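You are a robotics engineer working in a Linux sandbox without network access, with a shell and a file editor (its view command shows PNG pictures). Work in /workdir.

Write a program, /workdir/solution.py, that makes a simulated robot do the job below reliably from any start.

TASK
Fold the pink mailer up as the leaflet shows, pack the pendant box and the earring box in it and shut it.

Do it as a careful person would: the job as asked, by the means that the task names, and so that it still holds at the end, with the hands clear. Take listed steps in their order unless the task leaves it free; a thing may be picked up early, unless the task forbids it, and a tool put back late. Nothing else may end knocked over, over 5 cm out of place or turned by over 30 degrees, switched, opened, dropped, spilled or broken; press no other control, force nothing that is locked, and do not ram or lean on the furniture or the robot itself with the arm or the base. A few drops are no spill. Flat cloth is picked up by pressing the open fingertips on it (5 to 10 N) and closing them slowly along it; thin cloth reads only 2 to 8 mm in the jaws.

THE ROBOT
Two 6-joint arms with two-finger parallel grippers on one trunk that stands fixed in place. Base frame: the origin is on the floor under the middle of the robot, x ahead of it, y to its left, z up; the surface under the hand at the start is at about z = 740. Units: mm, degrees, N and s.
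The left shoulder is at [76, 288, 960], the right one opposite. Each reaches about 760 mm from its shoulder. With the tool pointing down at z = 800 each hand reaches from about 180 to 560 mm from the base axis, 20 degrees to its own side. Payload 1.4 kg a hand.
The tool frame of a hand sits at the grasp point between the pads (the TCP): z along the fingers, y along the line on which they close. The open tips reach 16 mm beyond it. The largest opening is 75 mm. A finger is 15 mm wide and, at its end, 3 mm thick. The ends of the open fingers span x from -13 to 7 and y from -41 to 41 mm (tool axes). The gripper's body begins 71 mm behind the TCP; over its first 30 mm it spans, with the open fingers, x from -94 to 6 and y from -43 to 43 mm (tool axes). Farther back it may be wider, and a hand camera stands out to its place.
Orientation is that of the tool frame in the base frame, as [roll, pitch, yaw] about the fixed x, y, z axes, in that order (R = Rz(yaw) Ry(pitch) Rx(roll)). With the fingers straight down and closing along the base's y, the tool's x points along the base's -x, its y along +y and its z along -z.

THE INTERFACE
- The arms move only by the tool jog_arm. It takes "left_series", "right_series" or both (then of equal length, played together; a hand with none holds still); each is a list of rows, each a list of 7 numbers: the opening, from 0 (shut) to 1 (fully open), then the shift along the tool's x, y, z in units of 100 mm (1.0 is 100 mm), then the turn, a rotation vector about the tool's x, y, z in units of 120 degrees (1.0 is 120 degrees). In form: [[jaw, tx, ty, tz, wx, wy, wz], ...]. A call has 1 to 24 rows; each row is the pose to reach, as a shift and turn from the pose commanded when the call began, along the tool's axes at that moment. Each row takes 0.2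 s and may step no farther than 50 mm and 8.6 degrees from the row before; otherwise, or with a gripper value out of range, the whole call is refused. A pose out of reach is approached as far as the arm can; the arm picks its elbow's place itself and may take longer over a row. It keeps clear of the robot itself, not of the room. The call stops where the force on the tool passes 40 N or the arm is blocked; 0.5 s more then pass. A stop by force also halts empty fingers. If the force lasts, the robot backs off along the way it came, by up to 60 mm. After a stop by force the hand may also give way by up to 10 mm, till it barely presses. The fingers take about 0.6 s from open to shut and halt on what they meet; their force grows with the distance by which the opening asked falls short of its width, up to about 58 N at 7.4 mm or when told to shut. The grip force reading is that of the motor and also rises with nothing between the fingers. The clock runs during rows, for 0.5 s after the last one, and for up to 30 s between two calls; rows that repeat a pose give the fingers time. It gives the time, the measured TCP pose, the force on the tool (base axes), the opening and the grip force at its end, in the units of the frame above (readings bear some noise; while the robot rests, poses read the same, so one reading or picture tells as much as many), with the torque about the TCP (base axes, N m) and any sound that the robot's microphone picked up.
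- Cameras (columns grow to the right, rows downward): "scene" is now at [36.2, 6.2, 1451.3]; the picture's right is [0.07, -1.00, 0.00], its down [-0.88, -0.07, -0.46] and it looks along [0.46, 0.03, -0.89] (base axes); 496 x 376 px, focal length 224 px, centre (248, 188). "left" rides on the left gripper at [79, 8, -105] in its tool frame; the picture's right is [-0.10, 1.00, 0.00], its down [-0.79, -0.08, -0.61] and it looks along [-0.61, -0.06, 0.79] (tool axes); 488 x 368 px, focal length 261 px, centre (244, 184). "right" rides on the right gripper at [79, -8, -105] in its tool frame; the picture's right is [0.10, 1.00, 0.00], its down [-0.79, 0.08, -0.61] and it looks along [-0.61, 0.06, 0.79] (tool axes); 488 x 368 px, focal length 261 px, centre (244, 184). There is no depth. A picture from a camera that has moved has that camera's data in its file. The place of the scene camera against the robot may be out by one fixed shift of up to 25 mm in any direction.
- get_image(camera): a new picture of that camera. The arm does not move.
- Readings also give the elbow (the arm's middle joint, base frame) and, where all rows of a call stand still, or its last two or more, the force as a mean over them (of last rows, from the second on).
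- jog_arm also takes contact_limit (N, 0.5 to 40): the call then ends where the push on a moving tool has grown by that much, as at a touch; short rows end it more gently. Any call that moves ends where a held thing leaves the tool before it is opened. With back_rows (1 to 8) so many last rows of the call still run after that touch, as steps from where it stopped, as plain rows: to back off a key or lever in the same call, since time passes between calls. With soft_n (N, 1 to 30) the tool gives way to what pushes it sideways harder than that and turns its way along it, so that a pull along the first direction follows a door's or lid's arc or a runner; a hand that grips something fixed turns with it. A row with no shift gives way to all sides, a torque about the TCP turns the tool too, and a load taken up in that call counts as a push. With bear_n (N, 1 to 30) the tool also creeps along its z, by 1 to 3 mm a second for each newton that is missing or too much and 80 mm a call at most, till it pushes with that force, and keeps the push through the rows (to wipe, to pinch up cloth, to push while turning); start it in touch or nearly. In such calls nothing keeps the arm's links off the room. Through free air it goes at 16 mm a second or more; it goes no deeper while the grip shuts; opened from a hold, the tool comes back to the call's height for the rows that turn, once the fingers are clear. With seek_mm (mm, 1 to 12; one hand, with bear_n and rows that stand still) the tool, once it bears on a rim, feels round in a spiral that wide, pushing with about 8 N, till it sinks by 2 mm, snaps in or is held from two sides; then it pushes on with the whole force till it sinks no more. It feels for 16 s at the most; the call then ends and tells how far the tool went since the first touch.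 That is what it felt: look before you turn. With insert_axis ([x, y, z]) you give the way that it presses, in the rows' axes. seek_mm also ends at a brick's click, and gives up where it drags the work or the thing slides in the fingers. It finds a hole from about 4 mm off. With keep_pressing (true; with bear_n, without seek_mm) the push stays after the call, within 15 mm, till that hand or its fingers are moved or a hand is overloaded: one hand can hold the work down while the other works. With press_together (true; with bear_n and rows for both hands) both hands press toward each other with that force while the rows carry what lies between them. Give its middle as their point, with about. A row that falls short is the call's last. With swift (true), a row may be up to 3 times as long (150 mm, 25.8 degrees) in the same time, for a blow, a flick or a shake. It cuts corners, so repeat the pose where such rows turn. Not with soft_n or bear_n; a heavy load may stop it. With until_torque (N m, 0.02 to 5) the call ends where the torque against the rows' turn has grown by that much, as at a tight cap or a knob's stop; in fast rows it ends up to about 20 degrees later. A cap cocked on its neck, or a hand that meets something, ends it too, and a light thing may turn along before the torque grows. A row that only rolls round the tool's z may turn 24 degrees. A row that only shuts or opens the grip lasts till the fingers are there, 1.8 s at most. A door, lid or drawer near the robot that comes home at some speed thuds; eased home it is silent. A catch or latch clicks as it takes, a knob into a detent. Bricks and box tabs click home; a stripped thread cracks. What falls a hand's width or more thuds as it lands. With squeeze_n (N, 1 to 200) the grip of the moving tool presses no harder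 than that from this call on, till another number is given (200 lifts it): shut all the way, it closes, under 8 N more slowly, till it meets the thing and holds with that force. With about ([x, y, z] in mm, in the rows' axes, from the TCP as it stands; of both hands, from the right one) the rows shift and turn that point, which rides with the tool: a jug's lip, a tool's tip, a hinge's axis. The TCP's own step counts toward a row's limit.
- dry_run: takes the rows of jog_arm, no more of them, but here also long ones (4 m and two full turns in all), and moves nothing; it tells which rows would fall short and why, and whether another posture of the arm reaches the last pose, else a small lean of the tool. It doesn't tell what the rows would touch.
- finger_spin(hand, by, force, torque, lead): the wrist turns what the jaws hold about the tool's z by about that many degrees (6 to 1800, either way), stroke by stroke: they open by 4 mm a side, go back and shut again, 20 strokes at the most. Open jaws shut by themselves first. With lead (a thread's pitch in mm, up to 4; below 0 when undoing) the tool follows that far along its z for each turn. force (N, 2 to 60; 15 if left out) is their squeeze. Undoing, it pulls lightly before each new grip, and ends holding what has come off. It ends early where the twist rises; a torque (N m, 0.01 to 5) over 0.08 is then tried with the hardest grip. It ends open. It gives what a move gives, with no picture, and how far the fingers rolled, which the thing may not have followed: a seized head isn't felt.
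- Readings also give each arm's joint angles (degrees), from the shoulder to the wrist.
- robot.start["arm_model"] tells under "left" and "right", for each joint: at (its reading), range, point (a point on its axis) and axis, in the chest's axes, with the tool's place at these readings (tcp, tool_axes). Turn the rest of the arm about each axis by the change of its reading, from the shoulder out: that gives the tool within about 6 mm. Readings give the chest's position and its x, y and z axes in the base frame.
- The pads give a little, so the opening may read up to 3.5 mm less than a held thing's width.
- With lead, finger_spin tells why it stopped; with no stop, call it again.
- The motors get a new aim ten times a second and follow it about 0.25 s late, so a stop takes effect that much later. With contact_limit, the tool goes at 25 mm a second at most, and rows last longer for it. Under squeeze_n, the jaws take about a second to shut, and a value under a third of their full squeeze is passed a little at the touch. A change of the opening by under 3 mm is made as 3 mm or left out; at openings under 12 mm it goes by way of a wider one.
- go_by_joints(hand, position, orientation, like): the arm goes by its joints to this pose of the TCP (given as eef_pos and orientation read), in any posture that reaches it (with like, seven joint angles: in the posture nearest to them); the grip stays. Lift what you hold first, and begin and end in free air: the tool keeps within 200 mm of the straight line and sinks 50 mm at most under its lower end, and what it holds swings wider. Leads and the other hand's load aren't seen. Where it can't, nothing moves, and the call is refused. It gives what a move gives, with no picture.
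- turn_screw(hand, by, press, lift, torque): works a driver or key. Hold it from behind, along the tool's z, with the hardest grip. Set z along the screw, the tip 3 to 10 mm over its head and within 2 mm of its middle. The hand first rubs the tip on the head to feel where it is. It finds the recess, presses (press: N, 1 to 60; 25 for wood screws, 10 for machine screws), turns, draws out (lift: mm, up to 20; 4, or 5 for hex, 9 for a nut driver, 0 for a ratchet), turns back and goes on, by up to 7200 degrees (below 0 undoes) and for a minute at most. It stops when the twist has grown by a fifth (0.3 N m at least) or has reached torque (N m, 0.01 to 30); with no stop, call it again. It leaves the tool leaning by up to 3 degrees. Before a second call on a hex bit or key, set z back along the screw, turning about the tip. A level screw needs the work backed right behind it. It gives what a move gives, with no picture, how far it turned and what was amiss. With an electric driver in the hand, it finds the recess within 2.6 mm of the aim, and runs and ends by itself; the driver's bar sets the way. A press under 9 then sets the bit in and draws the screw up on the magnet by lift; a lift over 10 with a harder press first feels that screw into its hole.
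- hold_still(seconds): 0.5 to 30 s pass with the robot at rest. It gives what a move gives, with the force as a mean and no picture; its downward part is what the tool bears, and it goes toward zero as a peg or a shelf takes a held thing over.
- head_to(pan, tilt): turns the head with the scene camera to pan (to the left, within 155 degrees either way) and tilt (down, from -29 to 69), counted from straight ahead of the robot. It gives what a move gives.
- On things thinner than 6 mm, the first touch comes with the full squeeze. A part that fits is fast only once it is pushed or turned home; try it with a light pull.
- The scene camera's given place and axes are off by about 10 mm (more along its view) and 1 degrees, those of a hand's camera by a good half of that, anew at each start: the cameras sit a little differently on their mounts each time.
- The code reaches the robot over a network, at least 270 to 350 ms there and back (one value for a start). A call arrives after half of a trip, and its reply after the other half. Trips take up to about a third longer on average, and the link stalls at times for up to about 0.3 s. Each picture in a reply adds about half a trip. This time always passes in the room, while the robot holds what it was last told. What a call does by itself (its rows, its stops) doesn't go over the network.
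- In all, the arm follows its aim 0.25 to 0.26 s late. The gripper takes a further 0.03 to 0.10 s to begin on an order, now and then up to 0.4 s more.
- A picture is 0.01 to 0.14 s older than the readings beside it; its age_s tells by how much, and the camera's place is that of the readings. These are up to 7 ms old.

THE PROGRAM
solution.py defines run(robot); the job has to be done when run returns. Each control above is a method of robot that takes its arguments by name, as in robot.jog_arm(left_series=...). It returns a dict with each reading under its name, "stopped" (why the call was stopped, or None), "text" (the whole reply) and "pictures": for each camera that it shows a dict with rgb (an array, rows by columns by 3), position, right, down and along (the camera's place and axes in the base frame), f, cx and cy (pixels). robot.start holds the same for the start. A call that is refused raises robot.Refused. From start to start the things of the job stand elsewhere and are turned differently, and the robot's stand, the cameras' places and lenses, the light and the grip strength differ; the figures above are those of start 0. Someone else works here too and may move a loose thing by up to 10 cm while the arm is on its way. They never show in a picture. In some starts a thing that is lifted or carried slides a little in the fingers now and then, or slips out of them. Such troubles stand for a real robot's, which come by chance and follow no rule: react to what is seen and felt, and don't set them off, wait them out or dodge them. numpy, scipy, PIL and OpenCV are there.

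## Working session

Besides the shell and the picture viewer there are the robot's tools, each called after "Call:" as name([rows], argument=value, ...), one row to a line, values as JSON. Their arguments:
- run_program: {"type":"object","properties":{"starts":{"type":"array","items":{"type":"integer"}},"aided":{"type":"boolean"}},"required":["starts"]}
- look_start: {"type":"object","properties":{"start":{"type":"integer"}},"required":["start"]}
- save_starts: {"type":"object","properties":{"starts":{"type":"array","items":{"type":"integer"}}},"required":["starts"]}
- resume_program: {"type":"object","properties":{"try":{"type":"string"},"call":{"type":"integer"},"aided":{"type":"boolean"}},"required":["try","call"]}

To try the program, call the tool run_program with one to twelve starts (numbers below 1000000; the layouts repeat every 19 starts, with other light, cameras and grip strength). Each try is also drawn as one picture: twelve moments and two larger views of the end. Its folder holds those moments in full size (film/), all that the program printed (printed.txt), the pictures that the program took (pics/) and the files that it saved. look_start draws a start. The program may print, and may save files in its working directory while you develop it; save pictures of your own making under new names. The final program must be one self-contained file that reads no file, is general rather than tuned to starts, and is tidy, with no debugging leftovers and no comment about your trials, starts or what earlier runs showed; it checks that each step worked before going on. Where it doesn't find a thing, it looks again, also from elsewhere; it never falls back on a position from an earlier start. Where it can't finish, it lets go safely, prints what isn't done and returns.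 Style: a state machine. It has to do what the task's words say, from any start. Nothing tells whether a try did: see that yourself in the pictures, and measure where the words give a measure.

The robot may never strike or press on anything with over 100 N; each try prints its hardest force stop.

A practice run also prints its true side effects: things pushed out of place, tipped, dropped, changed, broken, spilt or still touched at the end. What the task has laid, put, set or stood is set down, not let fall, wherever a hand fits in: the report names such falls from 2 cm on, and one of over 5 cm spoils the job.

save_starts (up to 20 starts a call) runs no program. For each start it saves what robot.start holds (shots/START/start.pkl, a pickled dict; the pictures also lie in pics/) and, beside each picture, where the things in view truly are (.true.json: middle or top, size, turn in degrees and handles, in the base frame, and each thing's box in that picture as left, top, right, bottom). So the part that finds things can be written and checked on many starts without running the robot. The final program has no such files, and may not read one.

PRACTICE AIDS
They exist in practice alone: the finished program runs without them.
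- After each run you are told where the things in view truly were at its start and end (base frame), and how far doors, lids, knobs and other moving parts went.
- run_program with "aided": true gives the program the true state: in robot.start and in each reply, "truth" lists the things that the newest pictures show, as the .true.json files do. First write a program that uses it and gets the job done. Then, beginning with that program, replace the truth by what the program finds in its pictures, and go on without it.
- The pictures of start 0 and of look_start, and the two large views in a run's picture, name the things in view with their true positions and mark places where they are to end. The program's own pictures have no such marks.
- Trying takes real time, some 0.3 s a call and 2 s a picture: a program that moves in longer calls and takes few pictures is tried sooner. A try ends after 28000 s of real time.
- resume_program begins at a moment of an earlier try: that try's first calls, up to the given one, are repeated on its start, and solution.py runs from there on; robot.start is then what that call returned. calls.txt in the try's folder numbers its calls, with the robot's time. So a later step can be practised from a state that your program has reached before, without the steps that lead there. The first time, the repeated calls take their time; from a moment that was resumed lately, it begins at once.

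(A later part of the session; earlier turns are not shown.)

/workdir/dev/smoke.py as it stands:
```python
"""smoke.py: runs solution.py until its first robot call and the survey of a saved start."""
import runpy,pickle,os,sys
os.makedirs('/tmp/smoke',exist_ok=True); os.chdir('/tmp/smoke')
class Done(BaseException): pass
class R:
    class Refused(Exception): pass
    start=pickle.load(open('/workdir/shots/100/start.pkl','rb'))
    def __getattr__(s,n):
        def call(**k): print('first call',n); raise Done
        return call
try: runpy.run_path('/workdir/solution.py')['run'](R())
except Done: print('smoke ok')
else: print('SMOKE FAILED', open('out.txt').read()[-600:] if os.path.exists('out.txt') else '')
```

```bash
cd /workdir && cat src/f_watch.py; cat dev/mk.py | head -60
```

```text
# ---------------------------------------------------------------- looking

LEANS = [(0, 0)] + list(itertools.product((12, 24, 36, 46, 55, 64), range(0, 360, 20)))
POSES = np.array([tool(camera, *lean) for camera in range(0, 360, 15) for lean in LEANS])
GAZE = vec(-sin(20), 0, cos(20))            # a hand's camera sees best along this way, past the fingertips
EFFORT = np.array([2, 1.5, 1.5, 1, 1, .6])  # how much a degree of each joint counts
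HEAD_POSES = [(10, 62), (-25, 58), (40, 58), (10, 45)]
HAND_DOUBT, SCENE_DOUBT = (1, .25), (3, .2)  # of a calibrated camera's place, in mm and degrees
CALIBRATION_VIEWS = 11


def corner(axes, way):
    """The point of the shut fingertips that leads when they move that way."""
    lead = np.clip(np.einsum("...i,...ij->...j", way, axes) / .15, -1, 1)
    return vec(1.75 + 6.25 * lead[..., 0], 2 * lead[..., 1], 0)


class Watch(Motion):
    """Keeps the models of the cameras, the mailer and the other things true to the pictures."""

    def __init__(self, robot):
        super().__init__(robot)
        self.balances, self.blocks, self.front_edge = {}, {}, None
        self.scene_error = np.zeros(3), np.eye(3)
        self.fixed = set()  # creases that are locked at a right angle

    def blockers(self, camera, q=None):
        """The parts of the robot that may block a camera's sight; of its own arm, the hand at the readings q."""
        parts = [part for arm in self.arms.values() if arm.hand != camera for part in arm.blockers(arm.q, arm.opening)]
        return parts + (self.arms[camera].blockers(q, self.arms[camera].opening)[:4] if camera in SIDE else [])

    def view(self, camera, doubt=None):
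        picture = self.robot.get_image(camera=camera)["pictures"][camera]
        if camera not in self.balances:
            self.balances[camera] = colour_balance(picture)
        if camera in SIDE:
            q = self.arms[camera].q
            pose, blockers, doubt = self.arms[camera].camera(q), self.blockers(camera, q), doubt or HAND_DOUBT
        else:
            (place, axes), (shift, twist) = given_pose(picture), self.scene_error
            pose, blockers, doubt = (place + shift, axes @ twist), self.blockers(camera), doubt or SCENE_DOUBT
        return View(picture, *pose, blockers, doubt, self.balances[camera], self.things.get("leaflet"))

    def viewpoints(self, hand, target, distances, poses):
        """Postures in free air in which the hand's camera faces a point from one of these distances."""
        arm = self.arms[hand]
        postures = np.concatenate([arm.posture(target - poses @ (arm.mount[0] + distance * GAZE - TIP), poses)
                                   for distance in distances])
        postures = postures[joint_margin(postures) > 10]
        if len(postures):
            room = np.minimum(self.room(hand, postures, arm.jaw, self.obstacles(hand)[::2]),
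                              self.apart(hand, postures, arm.jaw) - 40)
            postures = postures[room > np.clip(np.sort(room)[-40:][0], 25, 45)]
        if not len(postures):
            raise Crowded(f"the {hand} hand finds no place to look from")
        return postures

    def camera_at(self, hand, q):
        return Camera(self.robot.start["pictures"][hand], *self.arms[hand].camera(q), self.blockers(hand, q))

    # -- the table

    def survey(self):
        """Finds the flat blank, the leaflet, the board, the boxes and the table's edge with the scene camera."""
        self.mailer = None
        for hand in SIDE:
            self.park(hand)
        for pan, tilt in HEAD_POSES:
            self.robot.head_to(pan=pan, tilt=tilt)
            self.balances.clear()
            view = self.view("scene", (.01, .01))
            mailer, score = find_mailer(view, Mailer(400, 100, 0), 280, 180)
            if score > .6:
                self.mailer, _ = refine(mailer, [view], {"place": 10, "yaw": 3}, (15, 8))
                return self.note_things(view)
        raise Trouble("the mailer is nowhere in sight")

    def note_things(self, view):
        self.front_edge = find_front_edge(view)
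        leaflet, score = find_leaflet(view, self.mailer)
        if score > 1:
            self.things["leaflet"] = leaflet
        for name in SIZES:
            block, score = find_block(view, Block(name, 400, -150, 0, 0 if name == "board" else SIZES["board"][2]), 330)
            if score > .7:
                self.note(block)

    def note(self, block):
        self.blocks[block.name], self.things[block.name] = block, block.outline()
        if block.floor == CARD:
            del self.things[block.name]

    # -- the cameras' and arms' errors

    def calibrate(self):
        """Looks at the flat blank from many sides and touches it with either hand, and fits the arms' errors."""
        sightings, touches = ({hand: [] for hand in SIDE} for _ in range(2))
        before = self.view("scene")
        for hand, arm in self.arms.items():
            self.grip(hand, 0)
            postures = self.viewpoints(hand, self.mailer.world((50, 0, 0)), (210, 300), POSES[::5])
            apart = 1e4 - 1e3 * arm.frame(postures)[1][:, 2, 2] - norm(postures - arm.q)
            while len(sightings[hand]) < CALIBRATION_VIEWS and apart.max() > 0:
                q = postures[apart.argmax()]
                if self.camera_at(hand, q).edges(self.mailer).length.sum() < 750:
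                    apart[apart.argmax()] = 0
                    continue
                apart = np.minimum(apart, norm((postures - q) * EFFORT))
                self.swing(hand, q, 0)
                sightings[hand] += self.sight(hand)
                self.fit_errors(sightings, touches)
            if len(sightings[hand]) < CALIBRATION_VIEWS:
                raise Trouble(f"the {hand} hand has too few views of the blank")
            touches[hand] = [self.touch(hand, lean) for lean in (10, 45)]
            self.park(hand)
        view = self.view("scene", (20, 1))
        if self.fit_errors(sightings, touches) > 6 or np.mean(view.evidence * before.evidence < 0) > .01:
            raise Trouble("the views of the blank do not agree")
        refine(self.mailer, [view], {}, (45, 30, 20, 12, 8, 5, 4, 4))
        (shift, twist), (place, axes) = self.scene_error, view.given
        self.scene_error = shift + view.place - place, twist @ axes.T @ view.axes
        self.note_things(view)

    def sight(self, hand):
        """The readings, the camera's pose against the blank and that pose's weights, if the blank fits the picture."""
        view = self.view(hand, (15, 3))
        _, covariance = refine(self.mailer, [view], {}, (45, 30, 20, 12, 8, 5, 3, 2, 2))
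        whiten = np.linalg.inv(np.linalg.cholesky(covariance[-6:, -6:] + np.diag(np.repeat([.5, .12], 3) ** 2)))
        sighting = (self.arms[hand].q, self.mailer.local(view.place), self.mailer.axes.T @ view.axes,
                    whiten @ np.kron(np.eye(2), self.mailer.axes))
        return [sighting] if view.misfit(self.mailer)[0] < .01 else []

    def touch(self, hand, lean):
        """Touches the blank lightly. Gives the readings there, and the point of the tool that touched."""
        leans, places = (10, 25, 35, 45, 55), list(itertools.product((-40, 0, 40), range(-180, 181, 60)))
        aims = [Aim(vec(*place, CARD), axes, point=corner(axes, -EZ)) for place in places
                for axes in (self.mailer.axes.T @ tool(180, angle, 125 * SIDE[hand]) for angle in leans)]
        postures = np.array([self.posture(hand, aim) for aim in aims])
        room = np.minimum(3 * joint_margin(postures), self.arms[hand].clearance(postures, 0, ROBOT_BODY)[1])
        aim = aims[np.argmax(np.minimum(room, 50) - np.tile(np.abs(np.subtract(leans, lean)), len(places)) / 2)]
        self.travel(hand, aim.moved(30 * EZ))
        self.move(step=5, least=3, **{hand: [aim.moved(3 * EZ), aim.moved(-3 * EZ, force=-2.5 * EZ)]})
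        touched = self.arms[hand].strained(), TIP + aim.point
        self.move(**{hand: [aim.moved(35 * EZ)]})
        return touched

    def fit_errors(self, sightings, touches):
        """Fits both arms' errors and the blank's pose to the sightings and touches. Gives the worst miss, in sigmas."""
        pose = np.array([self.mailer.x, self.mailer.y, self.mailer.yaw])

        def misses(x):
            mailer, found = Mailer(*x[:3]), [(x[:3] - pose) / [40, 40, 4], x[3:] / np.tile(ERROR_SIZES, 2)]
            for arm, errors in zip(self.arms.values(), x[3:].reshape(2, -1)):
                if sightings[arm.hand]:
                    q, places, axes, whiten = map(np.array, zip(*sightings[arm.hand]))
                    place, turns = arm.camera(q, errors)
                    off = np.c_[places - mailer.local(place), rotvec(axes @ turns.transpose(0, 2, 1) @ mailer.axes)]
                    found.append(np.einsum("nij,nj->ni", whiten, off).ravel())
                if touches[arm.hand]:
                    q, points = map(np.array, zip(*touches[arm.hand]))
                    tcp, axes = arm.frame(q, errors)
                    found.append((tcp[:, 2] + dot(axes[:, 2], points) - TABLE - CARD) / .4)
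            return np.concatenate(found)

        fit = least_squares(misses, np.r_[pose, *(arm.errors for arm in self.arms.values())], loss="soft_l1", f_scale=2)
        self.mailer = Mailer(*fit.x[:3])
        for arm, errors in zip(self.arms.values(), fit.x[3:].reshape(2, -1)):
            arm.errors = errors
        return np.abs(fit.fun).max()

    # -- the mailer, as it is folded

    def relocate(self):
        """Looks for the mailer anew with the scene camera, if it is not where it is thought to be."""
        view = self.view("scene")
        share, _ = view.misfit(self.mailer)
        if share > .02:
            mailer, _ = refine(find_mailer(view, self.mailer, 140, 45)[0], [view], {"place": 10, "yaw": 3}, (12, 8, 5))
            if view.misfit(mailer)[0] < min(.7 * share, .04):
                self.mailer = mailer

    def glance(self, hand):
        """Just before a touch, trims the mailer's pose to what the hand's camera sees."""
        view = self.view(hand)
        mailer, _ = refine(self.mailer, [view], {"place": 2.5, "yaw": .8})
        share, area = view.misfit(mailer)
        if share > .015:
            moved, _ = refine(self.mailer, [view], {"place": 7, "yaw": 2.5}, (16, 10, 6, 4, 2.5, 2))
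            if view.misfit(moved)[0] < share / 2:
                mailer, (share, area) = moved, view.misfit(moved)
        if share * area > 800 and share > .05 or norm(mailer.origin - self.mailer.origin) > 14:
            raise Trouble("the mailer is not where it was")
        self.mailer = mailer

    def viewpoint(self, hand, creases, known, views):
        """A new posture, near if possible, in which the camera adds most to what is known of pose and creases."""
        arm, count = self.arms[hand], 3 + len(CREASES)
        panels = [name for crease in creases for name in riders(crease)[:3]] or PANELS
        postures = self.viewpoints(hand, self.mailer.outline(panels)[:, :3].mean(0), (180, 270, 360), POSES[::4])
        efforts = norm((postures - arm.q) * EFFORT)
        for view in views:
            efforts += 500 * (norm(arm.camera(postures)[0] - view.place) < 90)
        order = efforts.argsort()

        def cost(k):
            camera = self.camera_at(hand, postures[k])
            e = camera.edges(self.mailer)
            rows = np.c_[camera.slopes(self.mailer, e)] / (2.5 * e.noise[:, None])
            weights = rows.T @ rows + block_diag(np.linalg.inv(known), np.diag(np.repeat(HAND_DOUBT, 3) ** -2.0))
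            return norm(vagueness(np.linalg.inv(weights)[:count, :count], creases)) + efforts[k] / 250

        return postures[min(order[np.unique(np.int32(np.linspace(0, 1, 70) ** 2 * (len(order) - 1)))], key=cost)]

    def look(self, hand, unsure):
        """Finds the mailer's pose, and each unsure crease's angle within its range, from up to three viewpoints."""
        count, views = 3 + len(CREASES), []
        unsure = {name: unsure[name] for name in CREASES if name in unsure and not name.endswith("top")}
        doubt = {name: 2.5 for name, fold in self.mailer.folds.items()
                 if (abs(fold) > 3 or name == "lid") and name not in self.fixed and not name.endswith("top")}
        doubt.update(dict.fromkeys(unsure, 8), place=8, yaw=2.5)
        known = np.diag(doubts(doubt) ** 2)

        def fit(*reaches):
            mailer, covariance = refine(self.mailer, views, doubt, reaches)
            sigmas = np.diag(covariance)[3:] ** .5
            vague = [name for name, sigma in zip(CREASES, sigmas) if sigma > 1.5 and name not in unsure]
            self.mailer = mailer.folded({name: self.mailer.folds[name] for name in vague})
            return covariance[:count, :count]

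        while len(views) < 2 * bool(unsure) or len(views) < 3 and vagueness(known, unsure).max() > 1:
            self.swing(hand, self.viewpoint(hand, unsure, known, views), self.arms[hand].jaw)
            views.append(self.view(hand))
            fit(16, 10, 6, 4)
            for name, limits in unsure.items():
                inner = name.replace("outer", "inner")
                if inner != name and inner in unsure:
                    self.mailer = sweep(self.mailer, views, {name: limits, inner: unsure[inner]})
                    limits = self.mailer.folds[name] - 8, min(self.mailer.folds[name] + 8, 91)
                self.mailer = sweep(self.mailer, views, {name: limits})
            known = fit(6, 4, 2.5, 2)
        if any(share > .04 and share * area > 500 for share, area in (view.misfit(self.mailer) for view in views)):
            raise Trouble("the mailer does not look as expected")


def vagueness(covariance, creases):
    """How unsure the mailer's pose and these creases are, against what will do."""
    sigma = np.diag(covariance) ** .5
    return np.r_[sigma[:3] / [1.6, 1.6, .7], [sigma[3 + CREASES.index(name)] / 1.8 for name in creases]]


"""mk.py experiment [run mark]: builds solution.py; with a mark, for resuming."""
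import sys,glob,base64,pickle,os
os.chdir('/workdir')
src=''.join(open(f).read() for f in sorted(glob.glob('src/[a-y]_*.py'))); state=''; mark=''
if len(sys.argv)>2:
    r=sys.argv[2].split('.'); run=glob.glob(f'runs/{int(r[0]):03d}_'+(f'start{r[1]}' if r[1:] else '*'))[0]; mark=sys.argv[3]; b=open(f'{run}/mark_{mark}.pkl','rb').read(); state=base64.b64encode(b).decode(); print('resume',os.path.basename(run),'call',pickle.loads(b)['_n'])
open('solution.py','w').write(src+f'STATE={state!r}\nMARK={mark!r}\n'+open('dev/harness.py').read()+open(f'dev/{sys.argv[1]}.py').read()+(f'STOP={os.environ["STOP"]!r}\n' if 'STOP' in os.environ else ''))
```

```bash
cd /workdir && cp solution.py old/final_137.py && cat dev/harness.py dev/j1.py | head -150; cat src/b_arm.py
```

```text
import pickle, base64, builtins, time, traceback
np.set_printoptions(precision=1, suppress=True, linewidth=200)
_out = None
def print(*a):
    global _out
    _out = _out or open('out.txt', 'w')
    _out.write(' '.join(' '.join(str(x) for x in a).replace('[ ', '[').split()) + '\n'); _out.flush()
def short(n): return ''.join(w[0] for w in n.replace('lid wing', 'wing').replace('lid','Lid').split())
class Proxy:
    def __init__(s, robot, calls): s.r, s.n, s.start, s.Refused, s.last, s.log, s.job, s.truth = robot, calls, robot.start, robot.Refused, robot.start, [], None, {}
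    def __getattr__(s, name):
        def call(**k):
            r = getattr(s.r, name)(**k); s.n += 1
            if name == 'get_image':
                s.truth.update({t['name']: dict(t, n=s.n) for t in r.get('truth') or []}); p = dict(r['pictures'][k['camera']]); p['rgb'] = cv2.imencode('.png', p['rgb'])[1]
                s.log.append((s.n, k['camera'], p, {h: (a.q, a.opening, a.errors) for h, a in s.job.arms.items()}, r.get('truth'), s.job.mailer and (s.job.mailer.x, s.job.mailer.y, s.job.mailer.yaw, dict(s.job.mailer.folds))))
            elif name != 'dry_run':
                was, s.last = s.last, r
                for l in r['text'].split('\n'):
                    if re.search('sound|click|thud|crack', l): print('   SOUND', s.n, l[:120], {k: v for k, v in r.items() if 'sound' in k})
                if r['stopped'] or 'short' in r['text']: 
                    print('  TEXT', s.n, (r['stopped'] or '')[:70], [l[:150] for l in r['text'].split('\n') if 'short' in l])
                    for h in SIDE:
                        if h + '_series' not in k and s.job.holding(h): print('    idle', h, 'moved', np.subtract(r[h + '_eef_pos'], was[h + '_eef_pos']), 'F', was[h + '_ft_force'], r[h + '_ft_force'], r['stopped'])
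                    if 'left the tool' not in r['text']:
                        for h in SIDE:
                            if h + '_series' in k: print('   ', h, 'q', np.round(r[h + '_joint angles']), 'from', s.job.arms[h].q.round(), 'to', s.job.arms[h].command.round(), 'at', r[h + '_eef_pos'], 'F', r[h + '_ft_force'], 'rows', len(k[h + '_series']))
            return r
        return call
def true_mailer(truth, old):
    T = {t['name'].replace('pink mailer ', ''): t for t in truth}
    m = (old or Mailer(400, 100, 0)).folded({k: t['now'] for k, t in T.items() if 'now' in t})
    A, Bw = [], []
    MID = {'front wall': (-85.4, 0), 'back wall': (85.6, 0), 'lid': (169.6, 0), 'tuck flap': (251.5, 0)}
    for h, s in SIDE.items(): MID.update({h + ' front ear': (-84.1, s * 108.7), h + ' back ear': (84.1, s * 108.7), h + ' outer wall': (0, s * 119.8), h + ' wall top': (0, s * 154.7), h + ' inner wall': (0, s * 189.1)})
    for k, t in T.items():
        if k == 'pink mailer': A += [np.zeros(3)]; Bw += [t['centre']]
        elif k in MID and all(n in T or n == 'base' for n in (PANELS[k].parent, PANELS[PANELS[k].parent].parent or 'base')): A += [m.place(k, (*MID[k], 1.5))]; Bw += [t['centre']]
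    if len(A) < 3: return m, T
    A, Bw = np.array(A)[:, :2], np.array(Bw)[:, :2]; a, b = A - A.mean(0), Bw - Bw.mean(0)
    yaw = atan2((a[:, 0] * b[:, 1] - a[:, 1] * b[:, 0]).sum(), (a * b).sum()); c = Bw.mean(0) - turn(yaw * EZ)[:2, :2] @ A.mean(0)
    return replace(m, x=c[0], y=c[1], yaw=yaw), T
def brief(m): return f'{m.x:.1f} {m.y:.1f} {m.yaw:.1f} ' + ' '.join(f'{short(k)}={v:.0f}' for k, v in m.folds.items() if abs(v) > 1.5)
def save_mark(s, name):
    d = {k: v for k, v in s.__dict__.items() if k not in ('robot', 'arms', 'mailer', 'blocks', 'seen', 'holds', 'cargo', 'mishaps')}
    d['_holds'] = {h: v.__dict__ for h, v in getattr(s, 'holds', {}).items()}; c = getattr(s, 'cargo', None); d['_cargo'] = c and (c.hand, c.name, c.source, c.put.__dict__, c.slip)
    d['_arms'] = {h: a.__dict__ for h, a in s.arms.items()}; d['_mailer'] = s.mailer and (s.mailer.x, s.mailer.y, s.mailer.yaw, s.mailer.folds); d['_n'] = s.robot.n
    d['_blocks'] = {k: b.__dict__ for k, b in s.blocks.items()}; d['_truth'] = s.robot.truth; d['_start'] = {h: {k: (v if k != 'rgb' else np.zeros((368, 488, 0))) for k, v in s.robot.start['pictures'][h].items()} for h in SIDE}
    pickle.dump(d, open(f'mark_{name}.pkl', 'wb'))
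def restore(cls, p, d):
    job = cls(p); p.n = d.pop('_n'); p.truth = d.pop('_truth'); p.start = dict(p.start, pictures=d.pop('_start'))
    for h, v in d.pop('_arms').items(): job.arms[h].__dict__.update({'asked': v['jaw'], 'adrift': False, **v})
    m = d.pop('_mailer'); job.mailer = m and Mailer(*m); job.blocks = {k: Block(**b) for k, b in d.pop('_blocks').items()}; job.holds = {h: Hold(**v) for h, v in d.pop('_holds', {}).items()}; c = d.pop('_cargo', None); [setattr(v, 'place', job.where(h)) for h, v in job.holds.items() if v.place is None]; job.cargo = c and Cargo(*c[:3], Aim(**c[3]), *c[4:]); job.__dict__.update(d)
    if hasattr(job, 'casts'): job.balances = {k: (v, 1) for k, v in job.casts.items()}
    return job
def launch(robot, cls, body):
    d = pickle.loads(base64.b64decode(STATE)) if STATE else None
    if d and 'pictures' not in robot.start or d and not all(h in robot.start['pictures'] for h in SIDE): robot.start['pictures'] = d['_start']
    p = Proxy(robot, 0); job = restore(cls, p, d) if d else cls(p); p.job = job; t = time.process_time(); w = time.time()
    try: body(job)
    except Exception:
        print(traceback.format_exc()[-700:] if 'SystemError' not in traceback.format_exc() else 'STOPPED')
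    finally: print(f'END cpu {time.process_time() - t:.0f} wall {time.time() - w:.0f} calls {p.n}'); pickle.dump(p.log, open('log.pkl', 'wb'))
class D(Job):
    """logs"""
    def true(s):
        m, T = true_mailer(s.robot.truth.values(), s.mailer); last = max(t['n'] for t in s.robot.truth.values())
        p = true_mailer([t for t in s.robot.truth.values() if t['n'] >= min(last, getattr(s, 'since', 0))], m)[0]; return p
    def accept(s, hand, costs):
        s.costs = np.minimum(costs, 999).round().astype(int)
        if max(costs) > 25: print(f'   plan {hand[0]} cost', s.costs)
        super().accept(hand, costs)
    def view(s, camera, doubt=None):
        v = super().view(camera, doubt); s.since = s.since if getattr(s, 'seen', 0) else s.robot.n; s.seen = getattr(s, 'seen', []) + [v]; return v
    def report(s, tag):
        fits = ' '.join('%.3f/%d' % (a, b / 1000) for a, b in (v.misfit(s.mailer) for v in s.seen)); s.seen = []
        if not s.robot.truth: return print('  ', tag, fits, brief(s.mailer))
        t = s.true(); fresh = {k.replace('pink mailer ', '') for k, v in s.robot.truth.items() if v['n'] >= s.since}
        g = getattr(s, 'gauge', np.zeros(3)); d = np.array([s.mailer.x - t.x, s.mailer.y - t.y, s.mailer.yaw - t.yaw]) - g
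        if tag == 'glance' and norm(d * [1, 1, 2]) < 3.5 and max(map(float, re.findall(r'(\S+)/', fits))) < .02: return
        print('  ', tag, fits, 'at', np.array([s.mailer.x, s.mailer.y, s.mailer.yaw]).round(), 'off', d, *([f'{short(k)}={s.mailer.folds[k]:.0f}' + (f'({t.folds[k]:.0f})' if abs(s.mailer.folds[k] - t.folds[k]) > 2.5 and k in fresh else '') for k in CREASES if (abs(t.folds[k]) > 2 or abs(s.mailer.folds[k]) > 2) and k not in s.fixed] if tag == 'look' else []))
    def look(s, hand, unsure):
        s.seen = []
        try: super().look(hand, unsure)
        finally: s.report('look')
    def glance(s, hand):
        s.seen = []
        try: super().glance(hand)
        finally: s.report('glance')
    def relocate(s):
        s.seen = []; super().relocate(); s.report('relocate')
    def fit_errors(s, *a):
        s.worst = super().fit_errors(*a); return s.worst
    def prepare(s):
        super().prepare(); s.seen = []
        if s.robot.truth: t = s.true(); s.gauge = np.array([s.mailer.x - t.x, s.mailer.y - t.y, s.mailer.yaw - t.yaw])
        print('   cal', brief(s.mailer), 'gauge', getattr(s, 'gauge', 0), 'worst %.1f' % s.worst, 'edge', s.front_edge, {k: np.array([b.x, b.y, b.yaw]).round() for k, b in s.blocks.items()}, 'leaflet', s.things.get('leaflet', np.zeros((1, 4)))[:, 0].min().round())
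    def bear_down(s, hand, aim, kind, *a):
        if kind == 'pin': print('   pin at', aim.place[:2])
        super().bear_down(hand, aim, kind, *a)
    def move(s, step=12, least=1, **aims):
        super().move(step, least, **aims)
        if traceback.extract_stack()[-2].name == 'seat_tabs' and norm(list(aims.values())[0][-1].force) > 10:
            (h, seq), = aims.items(); print('   press', s.where(h, seq[-1].point).round(1), norm(seq[-1].force), s.robot.last[h + '_ft_force'])
    def push(s, *a):
        lag = super().push(*a); print('   lag %.1f' % lag); return lag
    def grip(s, hand, jaw, squeeze=FULL_SQUEEZE):
        o = super().grip(hand, jaw, squeeze)
        if jaw == 0 and o > 1: print(f'   grip {hand[0]} {o}')
        return o
    def note(s, b):
        super().note(b); t = s.robot.truth.get(b.name)
        if t and s.calibrated: print('   box', b.name, np.array([b.x, b.y, b.yaw, b.floor]), 'true', np.array(t['centre']) + np.r_[s.gauge[:2], 0], t['yaw'], t.get('tilt'), 'local', s.mailer.local(b.centre))
    def measure_slip(s):
        try: super().measure_slip()
        finally:
            c = s.cargo; t = s.robot.truth.get(c.name); tip, axes = s.arms[c.hand].tip()
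            print('   slip', c.slip, t and ((np.array(t['centre']) + np.r_[s.gauge[:2], 0] - tip) @ axes - c.put.point) @ c.put.axes.T + c.put.place - vec(*SLOTS[c.name], CARD + 9))
    def perform(s, state):
        if not state.name.startswith('see'):
            s.k = getattr(s, 'k', 0) + 1; s.attempts[state.name] -= 1; s.k -= 1; save_mark(s, str(s.k + 1)); s.k += 1; s.attempts[state.name] += 1
            print(f'{s.k} {state.name} [call {s.robot.n} t {s.robot.last.get("time", 0):.0f} cpu {time.process_time():.0f}]')
            if STOP and re.search(STOP, state.name) or s.attempts[state.name] > REPEATS: raise SystemError('stop')
        for h, hold in s.holds.items():
            if hold.kind != 'pin' and hold.place is not None and norm(s.where(h) - hold.place) > 5: print('   hold off', h, hold.kind, s.where(h) - hold.place)
        if getattr(s, 'troubles', 0) > TROUBLES: raise SystemError('stop')
        super().perform(state)
    def recover(s, state, trouble):
        s.troubles = getattr(s, 'troubles', 0) + 1; print('  !!', [f.name for f in traceback.extract_tb(trouble.__traceback__)][3:]); super().recover(state, trouble)
_resume = Arm.resume
def resume(a):
    lag = a.command - a.q - PLAY * a.drift - a.trim; c = _resume(a)
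    if c: print('   resync', a.hand[0], lag)
    return c
Arm.resume = resume
def body(s):
    s.troubles = 0; s.run()
def run(robot): launch(robot, D, body)
STOP, TROUBLES, REPEATS = '', 5, 4
# ---------------------------------------------------------------- the arms

JOINT_LOW = np.array([-148.0, -88, 22, -88, 2, -118])
JOINT_HIGH = np.array([173.0, 118, 175, 80, 178, 118])
UPPER_ARM, FOREARM, ELBOW_BEND, WRIST_LINK = 264.0, 252.24, 13.755, 73.95
WRIST = np.array([-44.0, 0, -166.3])             # wrist centre in the tool frame
TIP = np.array([-2.0, 0, 16])                    # midway between the fingertips, in the tool frame
OPEN = 75.0
STIFFNESS = np.radians([80, 80, 80, 10, 10, 10])  # N m per degree of lag
PLAY = np.array([.15, .42, .35, .28, .25, .28])  # lag that friction leaves in each joint
FLEX = np.array([.07, .07, .07, .8, .8, .8])     # degrees per N m that the motors do not read
LINK_MASS = np.array([1.3, .9, .45, .4, .55])
ROOM_SIDE = 660.0                                # the arms keep within this of the robot's middle
PIVOT = np.array([400.0, 0, TABLE])
ERROR_SIZES = np.repeat([2, 2, 6, .6, 12, 1.2, .5], [3, 3, 3, 3, 3, 3, 2])  # usual sizes of an arm's errors


class Chain:
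    """Nominal forward kinematics of an arm, for one posture or an array of them."""

    def __init__(self, hand, q):
        s = SIDE[hand]
        q = np.moveaxis(np.asarray(q, float), -1, 0)
        out = heading(-s * q[0])
        across = np.cross(EZ, out)

        def link(angle):
            return out * sin(angle)[..., None] + EZ * cos(angle)[..., None]

        self.root = np.array([60, 300.0 * s, 960]) + 0 * out
        self.shoulder = self.root + 20 * out
        self.elbow = self.shoulder + UPPER_ARM * link(q[1])
        self.knuckle = self.elbow + FOREARM * link(q[1] + q[2] - ELBOW_BEND)
        last = link(q[1] + q[2] + q[3])
        self.wrist = self.knuckle + WRIST_LINK * last
        self.swing = np.cross(last, across)
        swing, roll = (s * (q[4] - 90))[..., None], (-s * q[5])[..., None]
        y, z = across * cos(swing) - last * sin(swing), last * cos(swing) + across * sin(swing)
        self.axes = np.stack([y * sin(roll) - self.swing * cos(roll), y * cos(roll) + self.swing * sin(roll), z], -1)
        self.tcp = self.wrist - self.axes @ WRIST
        self.joint_axes = np.stack([-s * EZ + 0 * out, across, across, across, s * self.swing, -s * z], -2)
        self.joint_places = np.stack([self.root, self.shoulder, self.elbow, self.knuckle, self.wrist, self.wrist], -2)

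    def torques(self, point, force):
        """Joint torques with which `point` pushes with `force`."""
        lever = (point[..., None, :] - self.joint_places) / 1000
        return dot(np.cross(self.joint_axes, lever), np.asarray(force, float)[..., None, :])

    def weight(self):
        """Joint torques that the arm's own weight exerts."""
        z = self.axes[..., 2]
        centres = [(self.shoulder + self.elbow) / 2, (self.elbow + self.knuckle) / 2, (self.knuckle + self.wrist) / 2,
                   self.wrist + 30 * z, self.wrist + 90 * z + 10 * self.axes[..., 0]]
        return sum(self.torques(c, -9.81 * m * EZ) * (np.arange(6) <= k + 1)
                   for k, (c, m) in enumerate(zip(centres, LINK_MASS)))


def inverse(hand, tcp, axes):
    """Nominal joint angles for TCP poses. Out of reach, the elbow comes out below its range."""
    s = SIDE[hand]
    wrist = tcp + axes @ WRIST - [60, 300.0 * s, 960]
    azimuth = atan2(wrist[..., 1], wrist[..., 0])
    out = heading(azimuth)
    across, z = np.cross(EZ, out), axes[..., 2]
    last = z - across * dot(z, across)[..., None]
    last = last / norm(last)[..., None]
    swing = atan2(dot(z, across), dot(z, last))
    y = across * cos(swing)[..., None] - last * sin(swing)[..., None]
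    roll = atan2(dot(axes[..., 0], y), dot(axes[..., 1], y))
    knuckle = wrist - WRIST_LINK * last - 20 * out
    a, b = dot(knuckle, out), knuckle[..., 2]
    c = (a * a + b * b - UPPER_ARM ** 2 - FOREARM ** 2) / (2 * UPPER_ARM * FOREARM)
    bend = np.degrees(np.arccos(np.clip(c, -1, 1))) - 100 * np.maximum(c - 1, 0)
    shoulder = atan2(a, b) - atan2(FOREARM * sin(bend), UPPER_ARM + FOREARM * cos(bend))
    elbow = bend + ELBOW_BEND
    pitch = wrap(atan2(dot(last, out), last[..., 2]) - shoulder - elbow)
    return np.stack([-s * azimuth, shoulder, elbow, pitch, 90 + s * swing, -s * roll], -1)


def joint_margin(q):
    return np.minimum(q - JOINT_LOW, JOINT_HIGH - q).min(-1)


def hand_distance(points, opening):
    """Distances of points, given in the tool frame, from the fingers and from the rest of the hand."""
    x, y, z = points[..., 0], np.abs(points[..., 1]), points[..., 2]
    depth, gap = 16 - z, y - opening / 2
    fingers = np.maximum.reduce([-depth, depth - 90, x - 6, (-6.5 - depth - x) * .707, -gap,
                                 (gap - 1.5 - .29 * depth) * .96])
    body = np.maximum.reduce([z + 71, -101 - z, x - 6, -94 - x, y - max(45, opening / 2 + 27)])
    neck = np.maximum.reduce([z + 101, -190 - z, np.hypot(x + 44, y) - 32])
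    camera = np.sqrt((x - np.clip(x, -14, 81)) ** 2 + y ** 2 + (z + 108) ** 2) - 5 - 18 * (x > 55)
    return fingers, np.minimum.reduce([body, neck, camera])


def hand_balls(opening):
    """Balls that outline a hand, in the tool frame."""
    points = [sheet(vec(-94, -max(45, opening / 2 + 27), z), 100 * EX, 2 * max(45, opening / 2 + 27) * EY, 25)
              for z in (-71, -101)]
    for s, depth in itertools.product((1, -1), (0, 20, 40, 60, 85)):
        y = s * (opening / 2 + 1.5 + .29 * depth)
        points.append(line([5.5, y, 16 - depth], [-6.5 - depth, y, 16 - depth], 25))
    return np.r_[balls(np.concatenate(points)), [[81, 0, -108, 23], [30, 0, -108, 6], [-44, 0, -130, 32]]]


def link_balls(chain):
    """Balls that outline an arm from its shoulder to its wrist."""
    places = [chain.wrist, chain.wrist - 55 * chain.swing, chain.knuckle]
    places += [chain.knuckle + (chain.elbow - chain.knuckle) * t for t in (.2, .4, .6, .8, 1)]
    places += [chain.elbow + (chain.shoulder - chain.elbow) * t for t in (.25, .5)]
    places = np.stack(places, -2)
    return np.concatenate([places, np.full(places.shape[:-1] + (1,), 38.0)], -1)


class Arm:
    """One arm: what its motors read, what it was last told, and how its true pose differs.

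    `errors` holds the joints' offsets (0:6), the shift and turn of the camera on its mount (6:12),
    those of the whole arm (12:18), and how much more than FLEX the big and small joints sag (18:20).
    """

    def __init__(self, hand, start):
        self.hand, self.errors = hand, np.zeros(20)
        self.read(start)
        chain, (place, axes) = Chain(hand, self.q), given_pose(start["pictures"][hand])
        self.mount = chain.axes.T @ (place - chain.tcp), chain.axes.T @ axes
        self.jaw = self.asked = min(self.opening, OPEN)  # the opening that is planned, and the one last sent
        self.drift = np.zeros(6)
        self.load, self.squeeze = 0.0, None  # the radius of what the fingers carry, and how hard they hold it
        self.halt()

    def read(self, reply):
        axes = Rotation.from_euler("xyz", reply[self.hand + "_orientation"], degrees=True).as_matrix()
        self.q = inverse(self.hand, np.array(reply[self.hand + "_eef_pos"], float), axes)
        self.opening = reply[self.hand + "_opening"]

    def halt(self):
        """After a stop, the robot's command is where the arm stands."""
        self.command, self.target = self.q.copy(), self.q.copy()
        self.trim, self.push, self.adrift = np.zeros(6), np.zeros(6), False

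    def fall_short(self, before, last, distance):
        """The call has ended so far short of its last command."""
        self.halt()
        length = norm(Chain(self.hand, last).tcp - Chain(self.hand, before).tcp)
        self.command, self.adrift = last + (before - last) * min(distance / (length + .1), 1), True

    def resume(self):
        """The robot may change its command as the jaws let go. In free air, that shows as an unexplained lag."""
        expected = self.q + PLAY * self.drift
        changed = self.adrift and (np.abs(self.command - expected - self.trim) > 2 * PLAY + .25).any()
        if changed:
            self.command, self.trim = expected, np.zeros(6)
        self.adrift = False
        return changed

    def sag(self, q, errors):
        return errors[:6] + FLEX * (1 + np.repeat(errors[18:], 3)) * Chain(self.hand, q).weight()

    def frame(self, q, errors=None):
        """True place and axes of the tool at the readings q."""
        errors = self.errors if errors is None else errors
        chain, tilt = Chain(self.hand, q + self.sag(q, errors)), turn(errors[15:18])
        return PIVOT + (chain.tcp - PIVOT) @ tilt.T + errors[12:15], tilt @ chain.axes

    def tip(self, q=None):
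        tcp, axes = self.frame(self.q if q is None else q)
        return tcp + axes @ TIP, axes

    def strained(self):
        """The readings at which the free arm would stand as it now does under its load."""
        return self.q - FLEX * STIFFNESS * (self.command - self.q - PLAY * self.drift - self.trim)

    def camera(self, q, errors=None):
        errors = self.errors if errors is None else errors
        tcp, axes = self.frame(q, errors)
        return tcp + axes @ (self.mount[0] + errors[6:9]), axes @ turn(errors[9:12]) @ self.mount[1]

    def posture(self, tip, axes):
        """The readings at which the fingertips truly have this pose."""
        tilt = turn(self.errors[15:18])
        q = inverse(self.hand, PIVOT + (tip - axes @ TIP - PIVOT - self.errors[12:15]) @ tilt, tilt.T @ axes)
        return q - self.sag(q - self.errors[:6], self.errors)

    def outline(self, q, opening):
        """Balls that outline the hand and the arm in one posture."""
        (tcp, axes), hand = self.frame(q), hand_balls(opening)
        return np.r_[np.c_[tcp + hand[:, :3] @ axes.T, hand[:, 3]], link_balls(Chain(self.hand, q))]

    def blockers(self, q, opening):
        """Sets of balls whose hulls cover the arm in a picture: fingers, load, hand, camera and links."""
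        (tcp, axes), chain, parts = self.frame(q), Chain(self.hand, q), []
        for s in (1, -1):
            parts.append([(x, s * (opening / 2 + y), 16 - depth, 2) for depth in (0, 87) for x in (7, -7 - depth)
                          for y in (0, 2 + .3 * depth)])
        parts += [[(0, s * self.load / 5, 16, .8 * self.load) for s in (1, -1)],
                  [(x, y, z, 3) for x in (6, -94) for y in (-62, 62) for z in (-71, -101)],
                  [(-14, 0, -108, 8), (60, 0, -108, 8)], [(70, 0, -108, 27), (85, 0, -108, 27)]]
        parts = [np.c_[tcp + np.array(part)[:, :3] @ axes.T, np.array(part)[:, 3]] for part in parts]
        joints = [tcp + axes @ [-44, 0, -115], chain.wrist, chain.knuckle, chain.elbow, chain.shoulder]
        return parts + [balls(line(a, b, 50), r) for a, b, r in zip(joints, joints[1:], (38, 45, 50, 60))]

    def clearance(self, postures, opening, obstacles):
        """For each posture, how far the fingers and the rest of the arm keep from the obstacle balls."""
        (tcp, axes), links = self.frame(postures), link_balls(Chain(self.hand, postures))
        tcp, axes, links, points, radii = map(np.float32, (tcp, axes, links, obstacles[:, :3], obstacles[:, 3]))
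        found = []
        for batch in np.array_split(np.arange(len(tcp)), min(len(tcp), len(tcp) * len(points) // 40000 + 1)):
            fingers, rest = hand_distance((points - tcp[batch, None]) @ axes[batch], float(opening))
            centres = links[batch, :, :3]
            squares = (dot(centres, centres)[..., None] - 2 * centres @ points.T).min(1) + dot(points, points)
            rest = np.minimum(rest, np.sqrt(np.abs(squares)) - links[0, 0, 3])
            found.append([(fingers - radii).min(1), (rest - radii).min(1)])
        return np.concatenate(found, 1, dtype=float)

    def headroom(self, postures, opening):
        """For each posture, how far the fingers and the rest of the arm keep from the table and the room's sides."""
        (tcp, axes), hand = self.frame(postures), hand_balls(opening)
        links = link_balls(Chain(self.hand, postures))
        centres = np.concatenate([tcp[:, None] + hand[:, :3] @ axes.transpose(0, 2, 1), links[..., :3]], 1)
        radii = np.r_[hand[:, 3], links[0, :, 3]]
        room = np.minimum(centres[..., 2] - TABLE, ROOM_SIDE - np.abs(centres[..., 1])) - radii
        tips = np.r_[hand[:, 2] > -40, np.zeros(links.shape[1], bool)]
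        return room[:, tips].min(1), room[:, ~tips].min(1)
```

```bash
cd /workdir && STOP='lift the front wall' python3 dev/mk.py j1 && python3 dev/smoke.py; grep -n "def hook" -A 48 src/i_folds.py; grep -h "TEXT" runs/1[23]*/out.txt | grep -v "left the tool" | cut -c1-260 | tail -30
```

```text
first call jog_arm
smoke ok
8:    def hook(self, hand, edge, azimuth, angle=30, press=20):
9-        """One fingertip pins the card behind a crease while the other draws the panel's edge up."""
10-        out, axis, half = heading(azimuth), heading(azimuth + 90), 37.0
11-
12-        def aim(axes, swing=0, width=half, force=0, share=1.0, jaw=None):
13-            way = np.sign(axes[:, 1] @ out)
14-            pin = corner(axes, -EZ) * EX - way * width * EY
15-            point, axes = pin + way * width * (1 - share) * EY, turn(-swing * axis) @ axes
16-            place = vec(*edge, CARD) - 2 * half * out + axes @ (point - pin)
17-            return Aim(place, axes, 2 * width if jaw is None else jaw, -force * EZ, point)
18-
19-        ways = list(itertools.product(range(-30, 31, 10), (90, -90)))
20-        starts = [turn(2.4 * axis) @ turn(tilt * out) @ tool(azimuth + side) for tilt, side in ways]
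21-        axes = self.best(hand, [[aim(axes, swing, force=press) for swing in (0, angle)] for axes in starts],
22-                         bias=[(tilt / 15) ** 2 for tilt, _ in ways])[0].axes
23-        feeler = aim(axes, -2, share=-1).moved(2.6 * EZ)
24-        self.approach(hand, feeler.moved(7 * out + 30 * EZ), feeler.moved(7 * out + 3 * EZ), within=1.2)
25-        self.move(least=3, **{hand: [feeler.moved(7 * out, force=-2.5 * EZ),
26-                                     feeler.moved(-3 * out, force=-2.5 * (EZ + out))]})
27-        shift = (self.where(hand, feeler.point) - feeler.place) * [1, 1, 0]
28-        self.move(least=2, **{hand: [aim(axes, force=force, share=share).moved(shift)
29-                                     for force, share in ((press / 2, .2), (press, .6))]})
30-        self.grip(hand, 0, 7)
31-        for swing, rows in ((0, 4), (4, 10), (angle, 1)):
32-            width = min(half, self.arms[hand].opening / 2)
33-            self.move(step=24, least=rows, **{hand: [aim(axes, swing, width, press, jaw=0).moved(shift)]})
34-        self.grip(hand, OPEN)
35-        self.move(**{hand: [aim(axes, .6 * angle).moved(shift), aim(axes, .5 * angle).moved(shift + 45 * EZ)]})
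36-
37-    def scoop(self, name, edge, depth, axes):
38-        """Aims that slip one finger under a panel's raised edge, tilt the panel and close on it."""
39-        jaw, edge, out, folds = 24, vec(*edge, 0), PANELS[name].outward, {name: 40}
40-        lower = corner(axes, -EZ) * EX - np.sign(axes[2, 1]) * jaw / 2 * EY
41-        held = self.mailer.folded(folds).place(name, edge - depth * out + CARD / 2 * EZ)
42-        aim = Aim(edge + 7 * out + FINGER * abs(axes[2, 1]) * EZ, axes, jaw, point=lower)
43-        return [aim, aim.moved(-13 * out + 1.5 * EZ), Aim(held, axes, jaw, EZ - out, lower, folds),
44-                Aim(held, axes, CARD + 2, EZ - out, lower * EX, folds)]
45-
46-    def lift(self, hand, name, edge, depth, wall, grips, force, squeeze, pins):
47-        """Slips under a hooked panel, grips it and swings it up with its wall.
48-
49-        The best of the `grips` is taken: a skew at the start, and how far the card turns between the pads after that.
50-        """
51-        options = []
52-        for skew, twist in grips:
53-            aims = self.scoop(name, edge, depth, tool(180, 50, 90 * SIDE[hand]) @ turn(skew * EY))
54-            for angle, share in ((13, 1), (30, 1), (50, 1), (70, 1), (96, 1), (70, 0), (50, 0)):
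55-                folds = {**aims[3].folds, wall: angle, **({"lid": 6} if wall == "back wall" else {})}
56-                aim = self.riding(aims[3], name, aims[3].folds, folds)
TEXT 31 ["left hand out of reach, approached as far as the arm can: row 14 (row 14: the arm would meet the robot's body; short by 3.0 mm and 8.0 degrees)"]
TEXT 17 ["left hand out of reach, approached as far as the arm can: row 16 (row 16: the arm would meet the robot's body; short by 3.0 mm and 4.0 degrees)"]
TEXT 102 stopped in row 4 (left hand): the force on the tool passed its limit a []
TEXT 423 ["right hand out of reach, approached as far as the arm can: row 1 (row 1: the arm can't take that pose from this posture; short by 0.0 mm and 3.0 degre"]
```

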